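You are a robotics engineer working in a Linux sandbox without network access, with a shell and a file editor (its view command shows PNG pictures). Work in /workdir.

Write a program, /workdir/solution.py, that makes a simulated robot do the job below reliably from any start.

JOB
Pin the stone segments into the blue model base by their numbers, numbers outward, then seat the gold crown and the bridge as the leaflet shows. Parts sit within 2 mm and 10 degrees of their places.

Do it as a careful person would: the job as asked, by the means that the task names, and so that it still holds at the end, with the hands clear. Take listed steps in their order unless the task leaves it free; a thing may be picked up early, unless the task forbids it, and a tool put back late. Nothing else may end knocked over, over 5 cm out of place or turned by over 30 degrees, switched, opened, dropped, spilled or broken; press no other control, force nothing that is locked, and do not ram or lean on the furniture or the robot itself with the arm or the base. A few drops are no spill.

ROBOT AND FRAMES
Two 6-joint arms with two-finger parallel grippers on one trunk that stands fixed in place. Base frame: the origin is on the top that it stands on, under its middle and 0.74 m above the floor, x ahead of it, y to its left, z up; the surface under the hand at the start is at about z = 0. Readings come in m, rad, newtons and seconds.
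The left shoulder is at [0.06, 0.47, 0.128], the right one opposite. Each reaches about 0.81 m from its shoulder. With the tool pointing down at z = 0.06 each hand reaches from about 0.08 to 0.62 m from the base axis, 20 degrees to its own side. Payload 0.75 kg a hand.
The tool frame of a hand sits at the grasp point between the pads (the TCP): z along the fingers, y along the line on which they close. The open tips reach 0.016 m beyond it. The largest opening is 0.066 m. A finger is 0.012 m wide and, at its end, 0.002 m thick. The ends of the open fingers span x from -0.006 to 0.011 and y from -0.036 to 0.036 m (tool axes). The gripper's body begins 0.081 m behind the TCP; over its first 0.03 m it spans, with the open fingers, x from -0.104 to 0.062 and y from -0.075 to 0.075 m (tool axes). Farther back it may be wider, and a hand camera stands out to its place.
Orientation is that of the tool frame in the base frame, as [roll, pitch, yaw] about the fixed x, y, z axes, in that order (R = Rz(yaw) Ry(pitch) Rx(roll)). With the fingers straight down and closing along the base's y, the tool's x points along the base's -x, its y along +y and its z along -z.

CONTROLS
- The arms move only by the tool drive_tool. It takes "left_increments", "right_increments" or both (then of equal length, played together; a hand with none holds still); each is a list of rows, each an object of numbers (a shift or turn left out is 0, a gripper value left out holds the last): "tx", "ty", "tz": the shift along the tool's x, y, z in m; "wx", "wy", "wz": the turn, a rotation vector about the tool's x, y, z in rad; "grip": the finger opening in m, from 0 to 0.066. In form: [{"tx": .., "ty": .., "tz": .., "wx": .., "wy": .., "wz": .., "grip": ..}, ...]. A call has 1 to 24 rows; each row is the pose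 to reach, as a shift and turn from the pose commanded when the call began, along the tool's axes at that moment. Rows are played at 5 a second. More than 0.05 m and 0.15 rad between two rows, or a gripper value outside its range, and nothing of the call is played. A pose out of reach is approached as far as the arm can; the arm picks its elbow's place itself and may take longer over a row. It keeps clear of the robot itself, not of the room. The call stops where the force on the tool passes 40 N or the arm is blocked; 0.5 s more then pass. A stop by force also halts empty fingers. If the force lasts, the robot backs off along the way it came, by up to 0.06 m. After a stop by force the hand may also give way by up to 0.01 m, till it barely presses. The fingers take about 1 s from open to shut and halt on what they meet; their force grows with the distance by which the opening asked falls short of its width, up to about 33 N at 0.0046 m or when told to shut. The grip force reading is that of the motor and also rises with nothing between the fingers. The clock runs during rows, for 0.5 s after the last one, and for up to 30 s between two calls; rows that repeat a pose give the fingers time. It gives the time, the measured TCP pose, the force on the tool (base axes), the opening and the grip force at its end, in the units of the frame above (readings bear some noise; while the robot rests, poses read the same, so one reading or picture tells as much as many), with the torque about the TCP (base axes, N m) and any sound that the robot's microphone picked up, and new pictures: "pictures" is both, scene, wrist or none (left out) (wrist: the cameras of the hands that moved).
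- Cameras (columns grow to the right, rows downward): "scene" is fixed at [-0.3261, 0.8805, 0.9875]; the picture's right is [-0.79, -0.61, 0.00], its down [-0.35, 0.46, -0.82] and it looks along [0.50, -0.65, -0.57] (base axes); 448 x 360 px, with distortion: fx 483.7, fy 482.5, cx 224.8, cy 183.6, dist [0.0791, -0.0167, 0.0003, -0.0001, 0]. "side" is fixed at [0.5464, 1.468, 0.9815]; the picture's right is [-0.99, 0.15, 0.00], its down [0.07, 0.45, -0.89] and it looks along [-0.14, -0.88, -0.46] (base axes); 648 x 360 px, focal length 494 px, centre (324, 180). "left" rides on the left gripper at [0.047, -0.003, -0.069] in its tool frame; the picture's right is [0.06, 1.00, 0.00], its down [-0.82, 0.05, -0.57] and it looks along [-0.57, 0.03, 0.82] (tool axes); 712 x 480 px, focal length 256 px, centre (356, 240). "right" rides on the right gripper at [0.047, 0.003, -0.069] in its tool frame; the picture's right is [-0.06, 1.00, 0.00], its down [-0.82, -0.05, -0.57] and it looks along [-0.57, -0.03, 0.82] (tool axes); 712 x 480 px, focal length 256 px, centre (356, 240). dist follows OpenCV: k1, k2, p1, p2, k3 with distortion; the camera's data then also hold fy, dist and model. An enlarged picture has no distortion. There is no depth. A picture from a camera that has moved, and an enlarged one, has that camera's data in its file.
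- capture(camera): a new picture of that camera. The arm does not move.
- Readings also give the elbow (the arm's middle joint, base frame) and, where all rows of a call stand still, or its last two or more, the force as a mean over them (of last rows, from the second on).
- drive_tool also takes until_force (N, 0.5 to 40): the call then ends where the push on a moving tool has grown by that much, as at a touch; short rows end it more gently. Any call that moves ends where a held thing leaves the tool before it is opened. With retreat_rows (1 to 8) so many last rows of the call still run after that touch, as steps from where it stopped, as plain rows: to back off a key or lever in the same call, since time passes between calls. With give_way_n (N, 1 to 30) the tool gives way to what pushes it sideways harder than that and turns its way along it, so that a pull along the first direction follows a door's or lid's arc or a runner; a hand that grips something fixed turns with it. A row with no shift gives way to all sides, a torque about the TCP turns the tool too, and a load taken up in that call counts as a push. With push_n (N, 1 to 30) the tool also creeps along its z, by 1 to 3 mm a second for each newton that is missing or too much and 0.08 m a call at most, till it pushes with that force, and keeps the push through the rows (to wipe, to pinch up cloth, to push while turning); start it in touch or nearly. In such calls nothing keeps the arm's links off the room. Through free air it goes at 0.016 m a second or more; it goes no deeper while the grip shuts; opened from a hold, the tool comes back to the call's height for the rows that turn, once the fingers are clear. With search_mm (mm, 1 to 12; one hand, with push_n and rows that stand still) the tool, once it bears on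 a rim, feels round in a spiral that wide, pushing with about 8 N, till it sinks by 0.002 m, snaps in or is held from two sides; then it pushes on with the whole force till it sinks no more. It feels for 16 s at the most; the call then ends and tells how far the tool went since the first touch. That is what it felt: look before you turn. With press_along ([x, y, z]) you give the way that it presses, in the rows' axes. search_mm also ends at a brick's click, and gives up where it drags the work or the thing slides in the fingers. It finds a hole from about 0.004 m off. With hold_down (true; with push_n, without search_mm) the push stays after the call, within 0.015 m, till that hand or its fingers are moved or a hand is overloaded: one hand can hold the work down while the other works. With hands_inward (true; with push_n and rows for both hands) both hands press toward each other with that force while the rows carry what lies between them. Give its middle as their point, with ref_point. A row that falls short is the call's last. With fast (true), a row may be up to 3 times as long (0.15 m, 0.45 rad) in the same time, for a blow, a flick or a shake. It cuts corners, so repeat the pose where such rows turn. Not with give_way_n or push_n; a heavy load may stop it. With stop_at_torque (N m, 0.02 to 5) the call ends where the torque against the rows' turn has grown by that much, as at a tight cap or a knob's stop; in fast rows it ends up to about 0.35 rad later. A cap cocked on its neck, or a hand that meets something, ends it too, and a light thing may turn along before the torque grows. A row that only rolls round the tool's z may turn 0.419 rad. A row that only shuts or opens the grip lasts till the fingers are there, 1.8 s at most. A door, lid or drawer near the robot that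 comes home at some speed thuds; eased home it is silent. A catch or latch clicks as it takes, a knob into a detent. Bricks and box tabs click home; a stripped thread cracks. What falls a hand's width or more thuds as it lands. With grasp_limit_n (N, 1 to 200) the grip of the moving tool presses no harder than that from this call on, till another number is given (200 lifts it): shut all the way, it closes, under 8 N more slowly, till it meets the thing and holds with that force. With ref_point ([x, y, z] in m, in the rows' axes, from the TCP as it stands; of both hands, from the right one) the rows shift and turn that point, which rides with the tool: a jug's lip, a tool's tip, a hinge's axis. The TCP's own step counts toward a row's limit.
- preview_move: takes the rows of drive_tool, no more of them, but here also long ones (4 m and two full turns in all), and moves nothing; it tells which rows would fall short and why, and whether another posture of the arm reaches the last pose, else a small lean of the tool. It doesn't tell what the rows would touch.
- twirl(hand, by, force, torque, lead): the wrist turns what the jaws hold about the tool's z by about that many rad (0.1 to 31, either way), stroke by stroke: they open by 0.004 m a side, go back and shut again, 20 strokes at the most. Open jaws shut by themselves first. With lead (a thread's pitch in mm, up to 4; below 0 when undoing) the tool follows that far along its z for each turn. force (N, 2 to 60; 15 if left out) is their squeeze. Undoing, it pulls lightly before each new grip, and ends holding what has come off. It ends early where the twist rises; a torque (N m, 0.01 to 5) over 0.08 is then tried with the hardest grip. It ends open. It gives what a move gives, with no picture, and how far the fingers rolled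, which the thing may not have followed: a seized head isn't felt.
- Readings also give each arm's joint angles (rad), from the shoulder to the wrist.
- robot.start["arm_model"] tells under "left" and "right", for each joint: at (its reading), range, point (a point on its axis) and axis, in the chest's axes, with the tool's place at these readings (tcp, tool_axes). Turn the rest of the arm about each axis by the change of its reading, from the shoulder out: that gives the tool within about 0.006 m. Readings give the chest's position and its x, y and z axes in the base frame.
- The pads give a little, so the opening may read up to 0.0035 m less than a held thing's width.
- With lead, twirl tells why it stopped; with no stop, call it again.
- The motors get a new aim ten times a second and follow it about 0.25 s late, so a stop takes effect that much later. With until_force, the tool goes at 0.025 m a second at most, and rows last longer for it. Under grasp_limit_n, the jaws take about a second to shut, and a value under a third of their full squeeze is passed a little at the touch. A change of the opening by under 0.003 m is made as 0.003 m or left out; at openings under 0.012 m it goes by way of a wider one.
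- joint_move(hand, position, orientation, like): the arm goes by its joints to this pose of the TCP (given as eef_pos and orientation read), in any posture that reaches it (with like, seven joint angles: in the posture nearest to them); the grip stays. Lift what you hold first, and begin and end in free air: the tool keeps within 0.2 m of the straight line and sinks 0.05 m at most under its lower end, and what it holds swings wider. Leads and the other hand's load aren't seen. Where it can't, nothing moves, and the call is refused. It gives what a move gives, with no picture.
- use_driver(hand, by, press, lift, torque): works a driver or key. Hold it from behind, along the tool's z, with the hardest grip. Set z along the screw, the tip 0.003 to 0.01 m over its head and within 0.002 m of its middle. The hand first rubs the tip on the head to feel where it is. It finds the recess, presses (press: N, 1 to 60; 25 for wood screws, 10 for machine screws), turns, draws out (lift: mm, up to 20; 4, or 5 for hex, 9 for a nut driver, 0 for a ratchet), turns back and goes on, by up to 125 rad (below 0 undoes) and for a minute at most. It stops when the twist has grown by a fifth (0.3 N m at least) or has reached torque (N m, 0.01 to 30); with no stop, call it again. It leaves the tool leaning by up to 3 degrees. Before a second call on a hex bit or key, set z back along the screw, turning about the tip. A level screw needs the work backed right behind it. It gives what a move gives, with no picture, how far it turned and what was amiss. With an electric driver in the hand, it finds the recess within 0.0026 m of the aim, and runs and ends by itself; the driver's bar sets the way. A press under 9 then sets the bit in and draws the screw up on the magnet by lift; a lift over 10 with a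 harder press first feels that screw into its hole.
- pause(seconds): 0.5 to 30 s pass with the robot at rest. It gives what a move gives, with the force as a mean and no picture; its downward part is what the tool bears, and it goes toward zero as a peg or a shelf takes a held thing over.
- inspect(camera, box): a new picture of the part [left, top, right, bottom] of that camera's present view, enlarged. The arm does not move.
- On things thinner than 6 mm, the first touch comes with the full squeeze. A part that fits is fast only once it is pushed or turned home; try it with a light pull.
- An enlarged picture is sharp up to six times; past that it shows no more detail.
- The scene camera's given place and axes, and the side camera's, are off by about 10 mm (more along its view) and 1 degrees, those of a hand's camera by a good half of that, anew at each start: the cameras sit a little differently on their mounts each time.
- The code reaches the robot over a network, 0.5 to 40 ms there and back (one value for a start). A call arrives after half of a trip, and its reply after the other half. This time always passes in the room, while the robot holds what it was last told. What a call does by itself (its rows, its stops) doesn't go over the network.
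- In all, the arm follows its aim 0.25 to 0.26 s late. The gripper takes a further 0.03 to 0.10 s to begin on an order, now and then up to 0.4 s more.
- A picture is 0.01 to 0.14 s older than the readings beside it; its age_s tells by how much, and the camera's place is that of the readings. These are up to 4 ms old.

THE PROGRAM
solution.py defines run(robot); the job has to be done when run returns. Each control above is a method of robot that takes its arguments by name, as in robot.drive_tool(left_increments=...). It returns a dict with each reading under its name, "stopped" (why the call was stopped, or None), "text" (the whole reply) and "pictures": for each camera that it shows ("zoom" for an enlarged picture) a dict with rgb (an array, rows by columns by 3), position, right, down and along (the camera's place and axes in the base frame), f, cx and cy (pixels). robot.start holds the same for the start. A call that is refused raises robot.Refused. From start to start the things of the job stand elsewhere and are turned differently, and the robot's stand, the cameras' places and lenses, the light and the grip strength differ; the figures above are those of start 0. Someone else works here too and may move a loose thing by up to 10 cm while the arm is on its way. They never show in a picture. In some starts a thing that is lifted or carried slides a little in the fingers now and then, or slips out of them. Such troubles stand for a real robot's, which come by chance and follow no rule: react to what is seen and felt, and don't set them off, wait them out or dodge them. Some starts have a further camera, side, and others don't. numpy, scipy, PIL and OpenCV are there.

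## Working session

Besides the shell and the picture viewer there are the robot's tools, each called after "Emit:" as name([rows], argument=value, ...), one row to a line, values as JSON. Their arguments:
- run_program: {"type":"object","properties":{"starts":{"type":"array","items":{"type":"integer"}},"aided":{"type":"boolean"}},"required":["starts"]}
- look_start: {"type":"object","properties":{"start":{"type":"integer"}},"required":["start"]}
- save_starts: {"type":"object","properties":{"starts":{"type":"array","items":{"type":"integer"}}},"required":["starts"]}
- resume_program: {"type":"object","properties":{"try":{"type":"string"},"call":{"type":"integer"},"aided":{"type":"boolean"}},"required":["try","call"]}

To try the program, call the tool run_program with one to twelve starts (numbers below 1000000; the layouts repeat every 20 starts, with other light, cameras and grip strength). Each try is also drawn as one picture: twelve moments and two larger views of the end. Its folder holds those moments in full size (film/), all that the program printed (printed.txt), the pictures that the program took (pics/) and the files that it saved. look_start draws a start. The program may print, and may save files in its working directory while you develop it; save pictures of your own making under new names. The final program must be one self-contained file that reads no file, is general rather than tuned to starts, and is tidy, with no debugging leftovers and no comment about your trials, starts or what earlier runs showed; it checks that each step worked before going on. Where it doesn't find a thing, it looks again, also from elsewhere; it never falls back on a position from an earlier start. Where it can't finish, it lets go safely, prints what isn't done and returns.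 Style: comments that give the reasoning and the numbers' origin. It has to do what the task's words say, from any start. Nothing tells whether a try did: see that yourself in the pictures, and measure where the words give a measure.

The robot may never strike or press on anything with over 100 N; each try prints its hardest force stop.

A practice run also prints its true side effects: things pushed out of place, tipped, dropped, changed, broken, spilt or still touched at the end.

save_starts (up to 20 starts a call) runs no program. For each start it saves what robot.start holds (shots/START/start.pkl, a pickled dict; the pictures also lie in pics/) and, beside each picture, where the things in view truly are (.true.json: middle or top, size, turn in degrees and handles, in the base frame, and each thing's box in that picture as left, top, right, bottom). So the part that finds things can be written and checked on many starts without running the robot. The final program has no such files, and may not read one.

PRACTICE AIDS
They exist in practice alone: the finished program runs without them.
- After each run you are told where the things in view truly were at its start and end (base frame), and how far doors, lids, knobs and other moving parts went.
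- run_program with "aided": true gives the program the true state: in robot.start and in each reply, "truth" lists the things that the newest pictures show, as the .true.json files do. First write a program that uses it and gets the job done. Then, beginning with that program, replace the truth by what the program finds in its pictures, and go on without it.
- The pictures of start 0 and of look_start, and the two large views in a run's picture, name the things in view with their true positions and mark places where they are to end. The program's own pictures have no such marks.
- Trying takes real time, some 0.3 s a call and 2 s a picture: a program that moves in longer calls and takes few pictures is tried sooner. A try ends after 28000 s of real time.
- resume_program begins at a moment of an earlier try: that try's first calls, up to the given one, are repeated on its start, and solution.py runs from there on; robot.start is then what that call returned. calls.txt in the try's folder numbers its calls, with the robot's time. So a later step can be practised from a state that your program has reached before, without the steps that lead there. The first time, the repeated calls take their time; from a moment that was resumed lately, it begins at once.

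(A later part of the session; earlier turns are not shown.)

```bash
cd /workdir/dev && diff final_031.py ../solution.py
```

```text
457c457
<              box((-110, -25), (-23, 23), (-150, -103)),     # the housing opposite
---
>              box((-110, -25), (-23, 23), (-150, -97)),      # the housing opposite, and 6 mm for the doubt in the lean
491c491,494
<     return np.concatenate([rings.reshape(-1, 3), between.reshape(-1, 3)] +
---
>     # A rack would fit between the edges of the rail or the housing, so their fronts get points, too.
>     fronts = [(x, y, high[2]) for low, high in ((loft.corners.min(0), loft.corners.max(0)) for loft in HAND_BODY[:3])
>               for x, y in product(*(np.arange(low[i] + 11 * MM, high[i], 12 * MM) for i in (0, 1)))]
>     return np.concatenate([rings.reshape(-1, 3), between.reshape(-1, 3), fronts] +
2354c2357,2360
<             fit = found if found.match > fit.match + 0.06 else fit
---
>             # A pose in which little of the part would show matches easily, so it has to explain more edges, too.
>             explains_more = found.match * found.count > fit.match * fit.count
>             if found.match > fit.match + 0.06 and (explains_more or fit.match < 0.66):
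>                 fit = found
2401a2408,2409
>             if landed[2] > depth + 2 * MM and arm.is_pressing():
>                 raise Trouble("something is in the hand's way")
2448c2456
<         for pose in orientations(np.arange(24) * 15 * DEG, np.arange(-3, 4) * 14 * DEG, (0,)):
---
>         for pose in orientations(np.arange(48) * 7.5 * DEG, np.arange(-7, 8) * 8 * DEG, (0,)):
```

```bash
cd /workdir/dev && cp ../solution.py final_033.py && cp ../solution.py /tmp/final_033.py; ls /workdir /workdir/dev | head -120
```

```text
/workdir:
__pycache__
dev
pics
runs
shots
solution.py
start0

/workdir/dev:
X2.pkl
base_fit.pkl
build.py
bundle.py
cl.py
common.py
dbg.py
e1.py
e2.py
e3.py
e4.py
e5.py
e6.py
e_tmp.py
ed.py
final_031.py
final_033.py
fit_arm.py
fit_base.py
fit_base2.py
glyphs.pkl
init.pkl
judge.py
lg.sh
lib.py
lint.py
mont.py
mv.py
off.py
partposes.pkl
plot.py
pv.py
sm.py
snap.py
snapdata.py
src
st.py
t_b.py
t_body.py
t_comb.py
t_comb2.py
t_crown.py
t_d.py
t_far.py
t_far2.py
t_fb.py
t_fing.py
t_fing2.py
t_fitcaps.py
t_fitparts.py
t_init.py
t_land.py
t_p8.py
t_plans.py
t_rack.py
t_recog.py
t_survey.py
t_touch.py
viewposes.pkl
views.pkl
vis.py
vw.py
wrap.py
x1.py
x2.py
x3.py
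x4.py
x5.py
x6.py
x7.py
x8.py
xcommon.py
xdev.py
y1.py
y2.py
y3.py
```

Emit:
run_program(starts=[121,123,125,127,130,132,133,134,138,139], aided=false)

```text
start 121: the program ran to its end; ended at 988 s after 785 calls; force stops 0; side effects: none; picture: runs/033_start121/film.png
truly, at the start (base frame, m): blue model base middle [0.31, -0.181, 0.015], turned -90.0 degrees; molar segment middle [0.186, -0.358, 0.004], turned -98.0 degrees; crown die middle [0.377, -0.39, 0.005], turned -29.0 degrees; three-tooth segment middle [0.129, -0.013, 0.018], turned -119.0 degrees; left incisor segment middle [0.214, -0.184, 0.018], turned -83.0 degrees; right incisor segment middle [0.159, -0.252, 0.018], turned -80.0 degrees; canine segment middle [0.197, -0.458, 0.018], turned 8.0 degrees; premolar die middle [0.312, -0.09, 0.003], turned -8.0 degrees; gap segment middle [0.189, -0.305, 0.005], turned -70.0 degrees; bridge die middle [0.199, -0.045, 0.005], turned 159.0 degrees; gold crown middle [0.364, -0.024, 0.026], turned -81.0 degrees; porcelain bridge middle [0.373, -0.072, 0.026], turned -81.0 degrees; incisal pin middle [0.44, 0.512, 0.049], turned -90.0 degrees; green upper model middle [0.343, 0.505, 0.014], turned -90.0 degrees; post rack middle [0.439, 0.56, 0.012], turned -90.0 degrees; articulator frame middle [0.307, 0.375, 0.011], turned -90.0 degrees
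truly, at the end (base frame, m): blue model base middle [0.31, -0.181, 0.015], turned -90.0 degrees; molar segment middle [0.326, -0.155, 0.036], turned -177.0 degrees; crown die middle [0.316, -0.156, 0.035], turned -170.0 degrees; three-tooth segment middle [0.3, -0.161, 0.037], turned -153.0 degrees; left incisor segment middle [0.288, -0.174, 0.037], turned -112.0 degrees; right incisor segment middle [0.288, -0.188, 0.037], turned -71.0 degrees; canine segment middle [0.296, -0.199, 0.037], turned -34.0 degrees; premolar die middle [0.306, -0.204, 0.035], turned -20.0 degrees; gap segment middle [0.315, -0.206, 0.032], turned -12.0 degrees; bridge die middle [0.325, -0.208, 0.035], turned -5.0 degrees; gold crown middle [0.316, -0.156, 0.05], turned -170.0 degrees; porcelain bridge middle [0.316, -0.207, 0.05], turned -11.0 degrees; incisal pin middle [0.44, 0.512, 0.049], turned -90.0 degrees; green upper model middle [0.343, 0.505, 0.014], turned -90.0 degrees; die rack middle [0.268, -0.395, 0.009], turned -89.0 degrees; post rack middle [0.439, 0.56, 0.012], turned -90.0 degrees
Looking again (part 1): it has not been found.
All nine segments, the crown and the bridge are seated.

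start 123: the program ran to its end; ended at 1128 s after 842 calls; force stops 0; side effects: none; picture: runs/033_start123/film.png
truly, at the start (base frame, m): blue model base middle [0.352, -0.197, 0.015], turned 164.0 degrees; molar segment middle [0.231, -0.299, 0.024], turned -86.0 degrees; crown die middle [0.205, -0.179, 0.005], turned -35.0 degrees; three-tooth segment middle [0.252, -0.088, 0.018], turned 140.0 degrees; left incisor segment middle [0.066, -0.119, 0.007], turned -52.0 degrees; right incisor segment middle [0.424, -0.306, 0.018], turned 119.0 degrees; canine segment middle [0.172, -0.304, 0.018], turned -22.0 degrees; premolar die middle [0.446, -0.012, 0.003], turned -3.0 degrees; gap segment middle [0.397, -0.421, 0.005], turned 138.0 degrees; bridge die middle [0.164, -0.189, 0.005], turned -53.0 degrees; porcelain bridge middle [0.359, -0.033, 0.026], turned -86.0 degrees; incisal pin middle [0.44, 0.512, 0.049], turned -90.0 degrees; green upper model middle [0.343, 0.505, 0.014], turned -90.0 degrees; post rack middle [0.439, 0.56, 0.012], turned -90.0 degrees; die rack middle [0.233, -0.333, 0.009], turned -86.0 degrees; articulator frame middle [0.307, 0.375, 0.011], turned -90.0 degrees
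truly, at the end (base frame, m): blue model base middle [0.352, -0.197, 0.015], turned 164.0 degrees; molar segment middle [0.374, -0.22, 0.036], turned 77.0 degrees; crown die middle [0.375, -0.21, 0.035], turned 85.0 degrees; three-tooth segment middle [0.374, -0.194, 0.037], turned 104.0 degrees; left incisor segment middle [0.366, -0.179, 0.037], turned 142.0 degrees; right incisor segment middle [0.352, -0.174, 0.037], turned -176.0 degrees; canine segment middle [0.339, -0.179, 0.037], turned -140.0 degrees; premolar die middle [0.331, -0.188, 0.035], turned -126.0 degrees; gap segment middle [0.327, -0.195, 0.032], turned -117.0 degrees; bridge die middle [0.323, -0.204, 0.035], turned -110.0 degrees; gold crown middle [0.375, -0.21, 0.05], turned 85.0 degrees; porcelain bridge middle [0.326, -0.197, 0.05], turned -117.0 degrees; die rack middle [0.229, -0.335, 0.009], turned -84.0 degrees; incisal pin middle [0.44, 0.512, 0.049], turned -90.0 degrees; green upper model middle [0.343, 0.505, 0.014], turned -90.0 degrees; post rack middle [0.439, 0.56, 0.012], turned -90.0 degrees
Looking again (part 2): something is no longer in its place.
All nine segments, the crown and the bridge are seated.

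start 125: the program ran to its end; ended at 970 s after 753 calls; force stops 0; side effects: none; picture: runs/033_start125/film.png
truly, at the start (base frame, m): blue model base middle [0.206, -0.202, 0.015], turned 97.0 degrees; molar segment middle [0.026, -0.278, 0.004], turned -58.0 degrees; crown die middle [0.351, -0.209, 0.005], turned 80.0 degrees; three-tooth segment middle [0.057, -0.082, 0.018], turned 123.0 degrees; left incisor segment middle [0.079, -0.127, 0.018], turned 172.0 degrees; right incisor segment middle [0.323, -0.319, 0.018], turned -18.0 degrees; canine segment middle [0.378, -0.332, 0.018], turned 178.0 degrees; premolar die middle [0.296, -0.244, 0.003], turned 4.0 degrees; gap segment middle [0.316, -0.4, 0.005], turned -67.0 degrees; bridge die middle [0.353, -0.262, 0.005], turned -161.0 degrees; gold crown middle [0.329, -0.044, 0.026], turned -75.0 degrees; porcelain bridge middle [0.342, -0.092, 0.026], turned -75.0 degrees; incisal pin middle [0.39, 0.512, 0.049], turned -90.0 degrees; leaflet middle [0.558, 0.375, 0.133], turned -90.0 degrees; post rack middle [0.389, 0.56, 0.012], turned -90.0 degrees; green upper model middle [0.293, 0.505, 0.014], turned -90.0 degrees
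truly, at the end (base frame, m): blue model base middle [0.206, -0.202, 0.015], turned 97.0 degrees; molar segment middle [0.194, -0.23, 0.036], turned 11.0 degrees; crown die middle [0.204, -0.227, 0.035], turned 18.0 degrees; three-tooth segment middle [0.218, -0.22, 0.037], turned 34.0 degrees; left incisor segment middle [0.229, -0.207, 0.037], turned 75.0 degrees; right incisor segment middle [0.227, -0.192, 0.037], turned 116.0 degrees; canine segment middle [0.218, -0.182, 0.037], turned 154.0 degrees; premolar die middle [0.207, -0.178, 0.035], turned 167.0 degrees; gap segment middle [0.198, -0.177, 0.032], turned 176.0 degrees; bridge die middle [0.188, -0.177, 0.035], turned -177.0 degrees; gold crown middle [0.203, -0.227, 0.05], turned 18.0 degrees; porcelain bridge middle [0.196, -0.178, 0.05], turned 176.0 degrees; incisal pin middle [0.39, 0.512, 0.049], turned -90.0 degrees; die rack middle [0.218, -0.395, 0.009], turned -89.0 degrees; leaflet middle [0.558, 0.375, 0.133], turned -90.0 degrees; post rack middle [0.389, 0.56, 0.012], turned -90.0 degrees
Planning anew for part 5: it has slid in the fingers.
Looking again (part 8): it has not been found.
Planning anew for part 8: it has slid in the fingers.
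All nine segments, the crown and the bridge are seated.

start 127: the program ran to its end; ended at 1802 s after 1491 calls; force stops 0; side effects: dm rack left was pushed out of place; picture: runs/033_start127/film.png
truly, at the start (base frame, m): blue model base middle [0.198, -0.199, 0.015], turned -13.0 degrees; molar segment middle [0.03, -0.309, 0.004], turned -71.0 degrees; crown die middle [0.301, -0.285, 0.005], turned -69.0 degrees; three-tooth segment middle [0.188, 0.1, 0.009], turned 50.0 degrees; left incisor segment middle [0.036, -0.192, 0.018], turned -7.0 degrees; right incisor segment middle [0.098, -0.216, 0.018], turned 168.0 degrees; canine segment middle [0.119, -0.34, 0.018], turned 40.0 degrees; premolar die middle [0.259, -0.001, 0.003], turned 90.0 degrees; gap segment middle [0.306, -0.351, 0.005], turned 133.0 degrees; bridge die middle [0.381, -0.111, 0.005], turned -178.0 degrees; porcelain bridge middle [0.311, -0.102, 0.026], turned -95.0 degrees; incisal pin middle [0.39, 0.512, 0.049], turned -90.0 degrees; leaflet middle [0.558, 0.375, 0.133], turned -90.0 degrees; post rack middle [0.389, 0.56, 0.012], turned -90.0 degrees; green upper model middle [0.293, 0.505, 0.014], turned -90.0 degrees; articulator frame middle [0.257, 0.375, 0.011], turned -90.0 degrees
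truly, at the end (base frame, m): blue model base middle [0.198, -0.198, 0.015], turned -13.0 degrees; molar segment middle [0.176, -0.177, 0.036], turned -99.0 degrees; crown die middle [0.175, -0.187, 0.035], turned -92.0 degrees; three-tooth segment middle [0.177, -0.204, 0.037], turned -77.0 degrees; left incisor segment middle [0.186, -0.218, 0.037], turned -35.0 degrees; right incisor segment middle [0.2, -0.221, 0.037], turned 6.0 degrees; canine segment middle [0.213, -0.216, 0.037], turned 44.0 degrees; premolar die middle [0.22, -0.207, 0.035], turned 57.0 degrees; gap segment middle [0.224, -0.199, 0.032], turned 66.0 degrees; bridge die middle [0.228, -0.19, 0.035], turned 72.0 degrees; gold crown middle [0.175, -0.187, 0.05], turned -91.0 degrees; porcelain bridge middle [0.224, -0.197, 0.05], turned 65.0 degrees; incisal pin middle [0.39, 0.512, 0.049], turned -90.0 degrees; die rack middle [0.214, -0.398, 0.009], turned -89.0 degrees; leaflet middle [0.523, -0.24, 0.133], turned -96.0 degrees; crown stand middle [0.312, -0.081, 0.013], turned -94.0 degrees
Looking again (part 3): something is no longer in its place.
Looking again (part 3): something is no longer in its place.
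Looking again (part 3): something is no longer in its place.
Looking again (part 3): something is no longer in its place.
Looking again (part 3): something is no longer in its place.
Planning anew for part 3: it has slid in the fingers.
Planning anew for part 3: it has slid in the fingers.
Planning anew for part 3: it has slid in the fingers.
Planning anew for part 3: it has slid in the fingers.
Planning anew for part 3: it has slid in the fingers.
Looking again (part 7): something is no longer in its place.
Looking again (part 7): something is in the hand's way.
Looking again (part 7): it has been set down for a new grip.
Looking again (part 7): something is no longer in its place.
Looking again (part 7): something is in the hand's way.
Looking again (part 7): it has been set down for a new grip.
Looking again (part 7): something is no longer in its place.
Planning anew for part 8: it has slid in the fingers.
All nine segments, the crown and the bridge are seated.

start 130: the program ran to its end; ended at 1271 s after 988 calls; force stops 0; side effects: none; picture: runs/033_start130/film.png
truly, at the start (base frame, m): blue model base middle [0.317, -0.189, 0.015], turned 87.0 degrees; molar segment middle [0.16, -0.292, 0.004], turned -72.0 degrees; crown die middle [0.391, -0.34, 0.005], turned 98.0 degrees; three-tooth segment middle [0.155, 0.062, 0.018], turned -123.0 degrees; left incisor segment middle [0.145, 0.004, 0.018], turned 37.0 degrees; right incisor segment middle [0.227, -0.252, 0.018], turned 56.0 degrees; canine segment middle [0.102, -0.306, 0.018], turned -50.0 degrees; premolar die middle [0.318, 0.034, 0.003], turned 77.0 degrees; gap segment middle [0.279, -0.391, 0.004], turned -110.0 degrees; bridge die middle [0.197, -0.204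, 0.005], turned -160.0 degrees; gold crown middle [0.331, -0.015, 0.026], turned -84.0 degrees; porcelain bridge middle [0.336, -0.065, 0.026], turned -84.0 degrees; incisal pin middle [0.39, 0.512, 0.049], turned -90.0 degrees; leaflet middle [0.558, 0.375, 0.133], turned -90.0 degrees; post rack middle [0.389, 0.56, 0.012], turned -90.0 degrees; green upper model middle [0.293, 0.505, 0.014], turned -90.0 degrees
truly, at the end (base frame, m): blue model base middle [0.317, -0.189, 0.015], turned 87.0 degrees; molar segment middle [0.299, -0.214, 0.036], turned 1.0 degrees; crown die middle [0.31, -0.214, 0.035], turned 7.0 degrees; three-tooth segment middle [0.326, -0.209, 0.037], turned 24.0 degrees; left incisor segment middle [0.338, -0.198, 0.037], turned 65.0 degrees; right incisor segment middle [0.339, -0.183, 0.037], turned 106.0 degrees; canine segment middle [0.331, -0.172, 0.037], turned 143.0 degrees; premolar die middle [0.321, -0.166, 0.035], turned 157.0 degrees; gap segment middle [0.313, -0.163, 0.032], turned 166.0 degrees; bridge die middle [0.303, -0.161, 0.035], turned 173.0 degrees; gold crown middle [0.31, -0.214, 0.05], turned -173.0 degrees; porcelain bridge middle [0.312, -0.163, 0.05], turned 166.0 degrees; die rack middle [0.231, -0.401, 0.009], turned -86.0 degrees; incisal pin middle [0.39, 0.512, 0.049], turned -90.0 degrees; leaflet middle [0.531, -0.211, 0.133], turned -89.0 degrees; leaflet middle [0.558, 0.375, 0.133], turned -90.0 degrees
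Looking again (part bridge): it does not go in.
Looking again (part bridge): it does not go in.
Looking again (part bridge): it has been set down for a new grip.
Looking again (part bridge): it has not been found.
Looking again (part bridge): it has not been found.
Looking again (part bridge): it has not been found.
Looking again (part bridge): it has not been found.
Looking again (part bridge): it has not been found.
All nine segments, the crown and the bridge are seated.

start 132: the program ran to its end; ended at 1114 s after 860 calls; force stops 0; side effects: none; picture: runs/033_start132/film.png
truly, at the start (base frame, m): blue model base middle [0.249, -0.21, 0.015], turned -90.0 degrees; molar segment middle [0.286, -0.294, 0.004], turned -100.0 degrees; crown die middle [0.297, -0.383, 0.005], turned 111.0 degrees; three-tooth segment middle [0.085, 0.014, 0.018], turned 45.0 degrees; left incisor segment middle [0.022, -0.173, 0.018], turned 82.0 degrees; right incisor segment middle [0.15, -0.296, 0.018], turned 165.0 degrees; canine segment middle [0.28, -0.331, 0.018], turned 104.0 degrees; premolar die middle [0.464, -0.094, 0.003], turned -175.0 degrees; gap segment middle [0.099, -0.306, 0.005], turned -26.0 degrees; bridge die middle [0.35, -0.247, 0.005], turned 26.0 degrees; porcelain bridge middle [0.321, -0.022, 0.026], turned -82.0 degrees; incisal pin middle [0.39, 0.512, 0.049], turned -90.0 degrees; leaflet middle [0.558, 0.375, 0.133], turned -90.0 degrees; post rack middle [0.389, 0.56, 0.012], turned -90.0 degrees; die rack middle [0.219, -0.395, 0.009], turned -90.0 degrees; green upper model middle [0.293, 0.505, 0.014], turned -90.0 degrees
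truly, at the end (base frame, m): blue model base middle [0.249, -0.21, 0.015], turned -90.0 degrees; molar segment middle [0.265, -0.183, 0.036], turned -176.0 degrees; crown die middle [0.255, -0.185, 0.035], turned -170.0 degrees; three-tooth segment middle [0.239, -0.19, 0.037], turned -149.0 degrees; left incisor segment middle [0.228, -0.202, 0.037], turned -111.0 degrees; right incisor segment middle [0.227, -0.217, 0.037], turned -70.0 degrees; canine segment middle [0.235, -0.227, 0.037], turned -34.0 degrees; premolar die middle [0.246, -0.233, 0.035], turned -19.0 degrees; gap segment middle [0.254, -0.235, 0.032], turned -12.0 degrees; bridge die middle [0.265, -0.237, 0.035], turned -4.0 degrees; gold crown middle [0.254, -0.184, 0.05], turned -170.0 degrees; porcelain bridge middle [0.256, -0.235, 0.05], turned -10.0 degrees; incisal pin middle [0.39, 0.512, 0.049], turned -90.0 degrees; die rack middle [0.219, -0.394, 0.009], turned -90.0 degrees; leaflet middle [0.516, -0.349, 0.133], turned -92.0 degrees; leaflet middle [0.558, 0.375, 0.133], turned -90.0 degrees
Looking again (part 7): there is no way to take it to its place.
Looking again (part bridge): it does not go in.
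All nine segments, the crown and the bridge are seated.

start 133: the program ran to its end; ended at 1070 s after 829 calls; force stops 0; side effects: none; picture: runs/033_start133/film.png
truly, at the start (base frame, m): blue model base middle [0.265, -0.248, 0.015], turned 96.0 degrees; molar segment middle [0.14, -0.339, 0.004], turned 31.0 degrees; crown die middle [0.249, -0.578, 0.005], turned -167.0 degrees; three-tooth segment middle [0.179, -0.02, 0.018], turned -83.0 degrees; left incisor segment middle [0.151, -0.168, 0.018], turned -88.0 degrees; right incisor segment middle [0.342, -0.391, 0.018], turned -171.0 degrees; canine segment middle [0.366, -0.436, 0.018], turned -62.0 degrees; premolar die middle [0.378, 0.015, 0.003], turned 124.0 degrees; gap segment middle [0.277, -0.543, 0.005], turned 78.0 degrees; bridge die middle [0.104, -0.062, 0.005], turned -76.0 degrees; gold crown middle [0.358, -0.066, 0.026], turned -113.0 degrees; porcelain bridge middle [0.339, -0.112, 0.026], turned -113.0 degrees; incisal pin middle [0.44, 0.462, 0.049], turned -90.0 degrees; green upper model middle [0.343, 0.455, 0.014], turned -90.0 degrees; post rack middle [0.439, 0.51, 0.012], turned -90.0 degrees; white mounting plate middle [0.349, 0.55, 0.015], turned -90.0 degrees
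truly, at the end (base frame, m): blue model base middle [0.265, -0.248, 0.015], turned 96.0 degrees; molar segment middle [0.252, -0.276, 0.036], turned 11.0 degrees; crown die middle [0.262, -0.274, 0.035], turned 17.0 degrees; three-tooth segment middle [0.277, -0.267, 0.037], turned 33.0 degrees; left incisor segment middle [0.287, -0.254, 0.037], turned 74.0 degrees; right incisor segment middle [0.286, -0.239, 0.037], turned 116.0 degrees; canine segment middle [0.276, -0.229, 0.037], turned 153.0 degrees; premolar die middle [0.266, -0.225, 0.035], turned 166.0 degrees; gap segment middle [0.257, -0.224, 0.032], turned 175.0 degrees; bridge die middle [0.247, -0.223, 0.035], turned -178.0 degrees; gold crown middle [0.262, -0.274, 0.05], turned 17.0 degrees; porcelain bridge middle [0.256, -0.224, 0.05], turned 175.0 degrees; incisal pin middle [0.44, 0.462, 0.049], turned -90.0 degrees; green upper model middle [0.343, 0.455, 0.014], turned -90.0 degrees; post rack middle [0.439, 0.51, 0.012], turned -90.0 degrees; white mounting plate middle [0.349, 0.55, 0.015], turned -90.0 degrees
Looking again (part 8): something is no longer in its place.
Looking again (part 8): something is no longer in its place.
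All nine segments, the crown and the bridge are seated.

start 134: the program ran to its end; ended at 1175 s after 956 calls; force stops 0; side effects: none; picture: runs/033_start134/film.png
truly, at the start (base frame, m): blue model base middle [0.261, -0.221, 0.015], turned 170.0 degrees; molar segment middle [0.077, -0.239, 0.004], turned -35.0 degrees; crown die middle [0.086, -0.331, 0.005], turned -168.0 degrees; three-tooth segment middle [0.127, -0.004, 0.018], turned -142.0 degrees; left incisor segment middle [0.371, -0.25, 0.018], turned -28.0 degrees; right incisor segment middle [0.22, -0.361, 0.008], turned -134.0 degrees; canine segment middle [0.188, -0.433, 0.018], turned 168.0 degrees; premolar die middle [0.42, -0.258, 0.003], turned 108.0 degrees; gap segment middle [0.203, -0.322, 0.005], turned -160.0 degrees; bridge die middle [0.297, 0.017, 0.005], turned 151.0 degrees; gold crown middle [0.382, -0.07, 0.026], turned -87.0 degrees; porcelain bridge middle [0.385, -0.119, 0.026], turned -87.0 degrees; incisal pin middle [0.39, 0.512, 0.049], turned -90.0 degrees; post rack middle [0.389, 0.56, 0.012], turned -90.0 degrees; green upper model middle [0.293, 0.505, 0.014], turned -90.0 degrees; leaflet middle [0.558, 0.375, 0.133], turned -90.0 degrees
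truly, at the end (base frame, m): blue model base middle [0.261, -0.221, 0.015], turned 170.0 degrees; molar segment middle [0.285, -0.241, 0.036], turned 85.0 degrees; crown die middle [0.285, -0.231, 0.035], turned 90.0 degrees; three-tooth segment middle [0.282, -0.215, 0.037], turned 107.0 degrees; left incisor segment middle [0.272, -0.201, 0.037], turned 148.0 degrees; right incisor segment middle [0.258, -0.198, 0.037], turned -171.0 degrees; canine segment middle [0.246, -0.205, 0.037], turned -134.0 degrees; premolar die middle [0.239, -0.214, 0.035], turned -120.0 degrees; gap segment middle [0.236, -0.222, 0.032], turned -111.0 degrees; bridge die middle [0.232, -0.232, 0.035], turned -104.0 degrees; gold crown middle [0.285, -0.232, 0.05], turned 91.0 degrees; porcelain bridge middle [0.235, -0.224, 0.05], turned -110.0 degrees; incisal pin middle [0.39, 0.512, 0.049], turned -90.0 degrees; die rack middle [0.27, -0.406, 0.009], turned -92.0 degrees; post rack middle [0.389, 0.56, 0.012], turned -90.0 degrees; green upper model middle [0.293, 0.505, 0.014], turned -90.0 degrees
Looking again (part 5): stopped in row 5 (right hand): the held thing left the tool; the commanded pose is now the measured one.
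All nine segments, the crown and the bridge are seated.

start 138: the program ran to its end; ended at 1056 s after 810 calls; force stops 0; side effects: none; picture: runs/033_start138/film.png
truly, at the start (base frame, m): blue model base middle [0.31, -0.197, 0.015], turned -81.0 degrees; molar segment middle [0.208, -0.271, 0.004], turned -8.0 degrees; crown die middle [0.404, -0.492, 0.005], turned 171.0 degrees; three-tooth segment middle [0.22, 0.018, 0.018], turned -155.0 degrees; left incisor segment middle [0.169, -0.196, 0.018], turned 109.0 degrees; right incisor segment middle [0.416, -0.278, 0.018], turned -124.0 degrees; canine segment middle [0.408, -0.341, 0.018], turned 125.0 degrees; premolar die middle [0.216, -0.183, 0.003], turned -49.0 degrees; gap segment middle [0.194, -0.361, 0.005], turned -22.0 degrees; bridge die middle [0.231, 0.106, 0.008], turned 77.0 degrees; gold crown middle [0.352, 0.012, 0.026], turned -72.0 degrees; porcelain bridge middle [0.368, -0.035, 0.026], turned -72.0 degrees; incisal pin middle [0.44, 0.512, 0.049], turned -90.0 degrees; green upper model middle [0.343, 0.505, 0.014], turned -90.0 degrees; die rack middle [0.269, -0.395, 0.009], turned -90.0 degrees; post rack middle [0.439, 0.56, 0.012], turned -90.0 degrees
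truly, at the end (base frame, m): blue model base middle [0.31, -0.197, 0.015], turned -81.0 degrees; molar segment middle [0.322, -0.168, 0.036], turned -167.0 degrees; crown die middle [0.312, -0.171, 0.035], turned -160.0 degrees; three-tooth segment middle [0.298, -0.18, 0.037], turned -144.0 degrees; left incisor segment middle [0.288, -0.193, 0.037], turned -103.0 degrees; right incisor segment middle [0.29, -0.207, 0.037], turned -61.0 degrees; canine segment middle [0.3, -0.217, 0.037], turned -24.0 degrees; premolar die middle [0.311, -0.22, 0.035], turned -11.0 degrees; gap segment middle [0.32, -0.221, 0.032], turned -2.0 degrees; bridge die middle [0.33, -0.221, 0.035], turned 5.0 degrees; gold crown middle [0.312, -0.171, 0.05], turned -160.0 degrees; porcelain bridge middle [0.321, -0.22, 0.05], turned -2.0 degrees; die rack middle [0.268, -0.395, 0.009], turned -91.0 degrees; incisal pin middle [0.44, 0.512, 0.049], turned -90.0 degrees; die rack middle [0.268, -0.037, 0.009], turned -90.0 degrees; leaflet middle [0.548, -0.154, 0.133], turned -92.0 degrees
Looking again (part 8): it does not go in.
All nine segments, the crown and the bridge are seated.

start 139: the program ran to its end; ended at 1038 s after 802 calls; force stops 0; side effects: none; picture: runs/033_start139/film.png
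truly, at the start (base frame, m): blue model base middle [0.257, -0.192, 0.015], turned -175.0 degrees; molar segment middle [0.233, -0.289, 0.004], turned 99.0 degrees; crown die middle [0.417, -0.329, 0.005], turned -122.0 degrees; three-tooth segment middle [0.219, 0.023, 0.018], turned -128.0 degrees; left incisor segment middle [0.106, -0.175, 0.018], turned -143.0 degrees; right incisor segment middle [0.33, -0.331, 0.018], turned -176.0 degrees; canine segment middle [0.353, -0.474, 0.018], turned 11.0 degrees; premolar die middle [0.4, 0.065, 0.003], turned -72.0 degrees; gap segment middle [0.116, -0.249, 0.005], turned -4.0 degrees; bridge die middle [0.141, -0.31, 0.005], turned 175.0 degrees; porcelain bridge middle [0.372, -0.052, 0.026], turned -57.0 degrees; incisal pin middle [0.44, 0.512, 0.049], turned -90.0 degrees; green upper model middle [0.343, 0.505, 0.014], turned -90.0 degrees; die rack middle [0.269, -0.395, 0.009], turned -90.0 degrees; post rack middle [0.439, 0.56, 0.012], turned -90.0 degrees; articulator frame middle [0.307, 0.375, 0.011], turned -90.0 degrees
truly, at the end (base frame, m): blue model base middle [0.257, -0.192, 0.015], turned -175.0 degrees; molar segment middle [0.285, -0.205, 0.036], turned 100.0 degrees; crown die middle [0.282, -0.195, 0.035], turned 106.0 degrees; three-tooth segment middle [0.275, -0.18, 0.037], turned 122.0 degrees; left incisor segment middle [0.262, -0.169, 0.037], turned 164.0 degrees; right incisor segment middle [0.248, -0.17, 0.037], turned -154.0 degrees; canine segment middle [0.238, -0.18, 0.037], turned -118.0 degrees; premolar die middle [0.234, -0.191, 0.035], turned -104.0 degrees; gap segment middle [0.232, -0.199, 0.032], turned -96.0 degrees; bridge die middle [0.231, -0.21,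 0.035], turned -89.0 degrees; gold crown middle [0.282, -0.195, 0.05], turned 106.0 degrees; porcelain bridge middle [0.232, -0.201, 0.05], turned -97.0 degrees; die rack middle [0.265, -0.396, 0.009], turned -90.0 degrees; incisal pin middle [0.44, 0.512, 0.049], turned -90.0 degrees; green upper model middle [0.343, 0.505, 0.014], turned -90.0 degrees; post rack middle [0.439, 0.56, 0.012], turned -90.0 degrees
Looking again (part 8): it has not been found.
All nine segments, the crown and the bridge are seated.
```

```bash
cd /workdir; ls runs/033_start127 runs/033_start127/film; wc -l runs/033_start127/calls.txt
```

```text
runs/033_start127:
calls.txt
film
film.png
pics
printed.txt
solution.py

runs/033_start127/film:
00_0s.png
01_52s.png
02_98s.png
03_172s.png
04_276s.png
05_432s.png
06_601s.png
07_830s.png
08_1021s.png
09_1256s.png
10_1472s.png
11_1802s.png
1491 runs/033_start127/calls.txt
```

View /workdir/runs/033_start127/film.png

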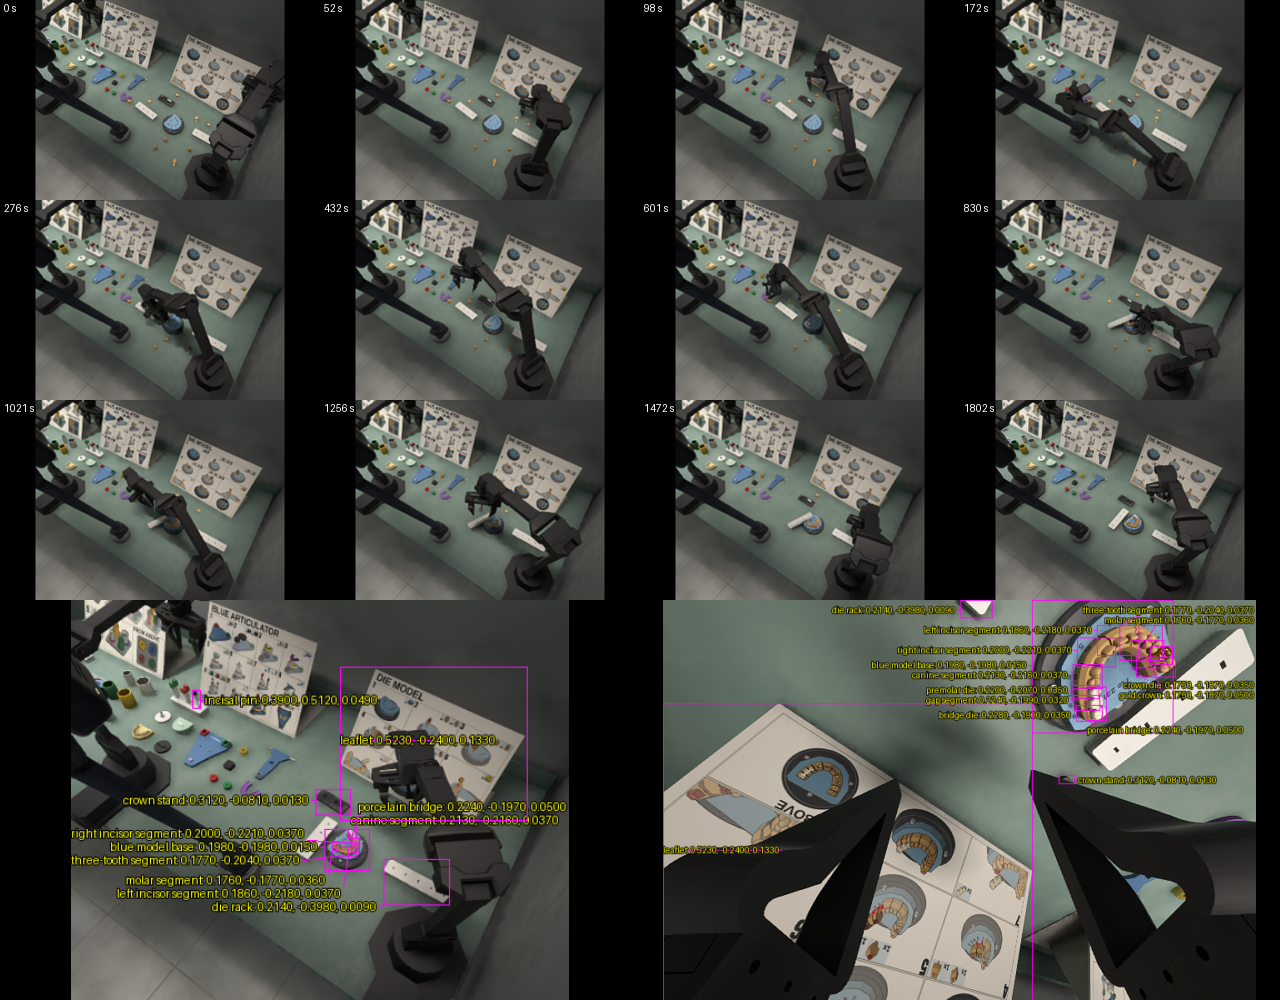

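```bash
cd /workdir/dev; cat ../runs/033_start127/printed.txt | head -40; cat pv.py; ls ../runs/033_start127/pics | wc -l; sed -n 1,5p ../runs/033_start127/calls.txt | cut -c1-300
```

```text
Looking again (part 3): something is no longer in its place.
Looking again (part 3): something is no longer in its place.
Looking again (part 3): something is no longer in its place.
Looking again (part 3): something is no longer in its place.
Looking again (part 3): something is no longer in its place.
Planning anew for part 3: it has slid in the fingers.
Planning anew for part 3: it has slid in the fingers.
Planning anew for part 3: it has slid in the fingers.
Planning anew for part 3: it has slid in the fingers.
Planning anew for part 3: it has slid in the fingers.
Looking again (part 7): something is no longer in its place.
Looking again (part 7): something is in the hand's way.
Looking again (part 7): it has been set down for a new grip.
Looking again (part 7): something is no longer in its place.
Looking again (part 7): something is in the hand's way.
Looking again (part 7): it has been set down for a new grip.
Looking again (part 7): something is no longer in its place.
Planning anew for part 8: it has slid in the fingers.
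All nine segments, the crown and the bridge are seated.
"""python3 pv.py RUN cols width name... : plain pictures of a run side by side -> /tmp/m.png"""
import sys,glob,cv2,numpy as np
run,cols,w=sys.argv[1],int(sys.argv[2]),int(sys.argv[3]); ims=[]
for n in sys.argv[4:]:
    f=sorted(glob.glob('/workdir/runs/%s/pics/%03d_*.png'%(run,int(n))))[0]; im=cv2.resize(cv2.imread(f),(w,w*480//712),interpolation=cv2.INTER_AREA)
    cv2.putText(im,n,(4,16),0,0.55,(0,255,255),1); ims.append(im)
while len(ims)%cols: ims.append(ims[0]*0)
cv2.imwrite('/tmp/m.png',np.vstack([np.hstack(ims[i:i+cols]) for i in range(0,len(ims),cols)]))
718
1 0.8 s joint_move
2 0.8 s preview_move
3 3.3 s drive_tool
4 3.3 s capture
5 5.1 s drive_tool
```

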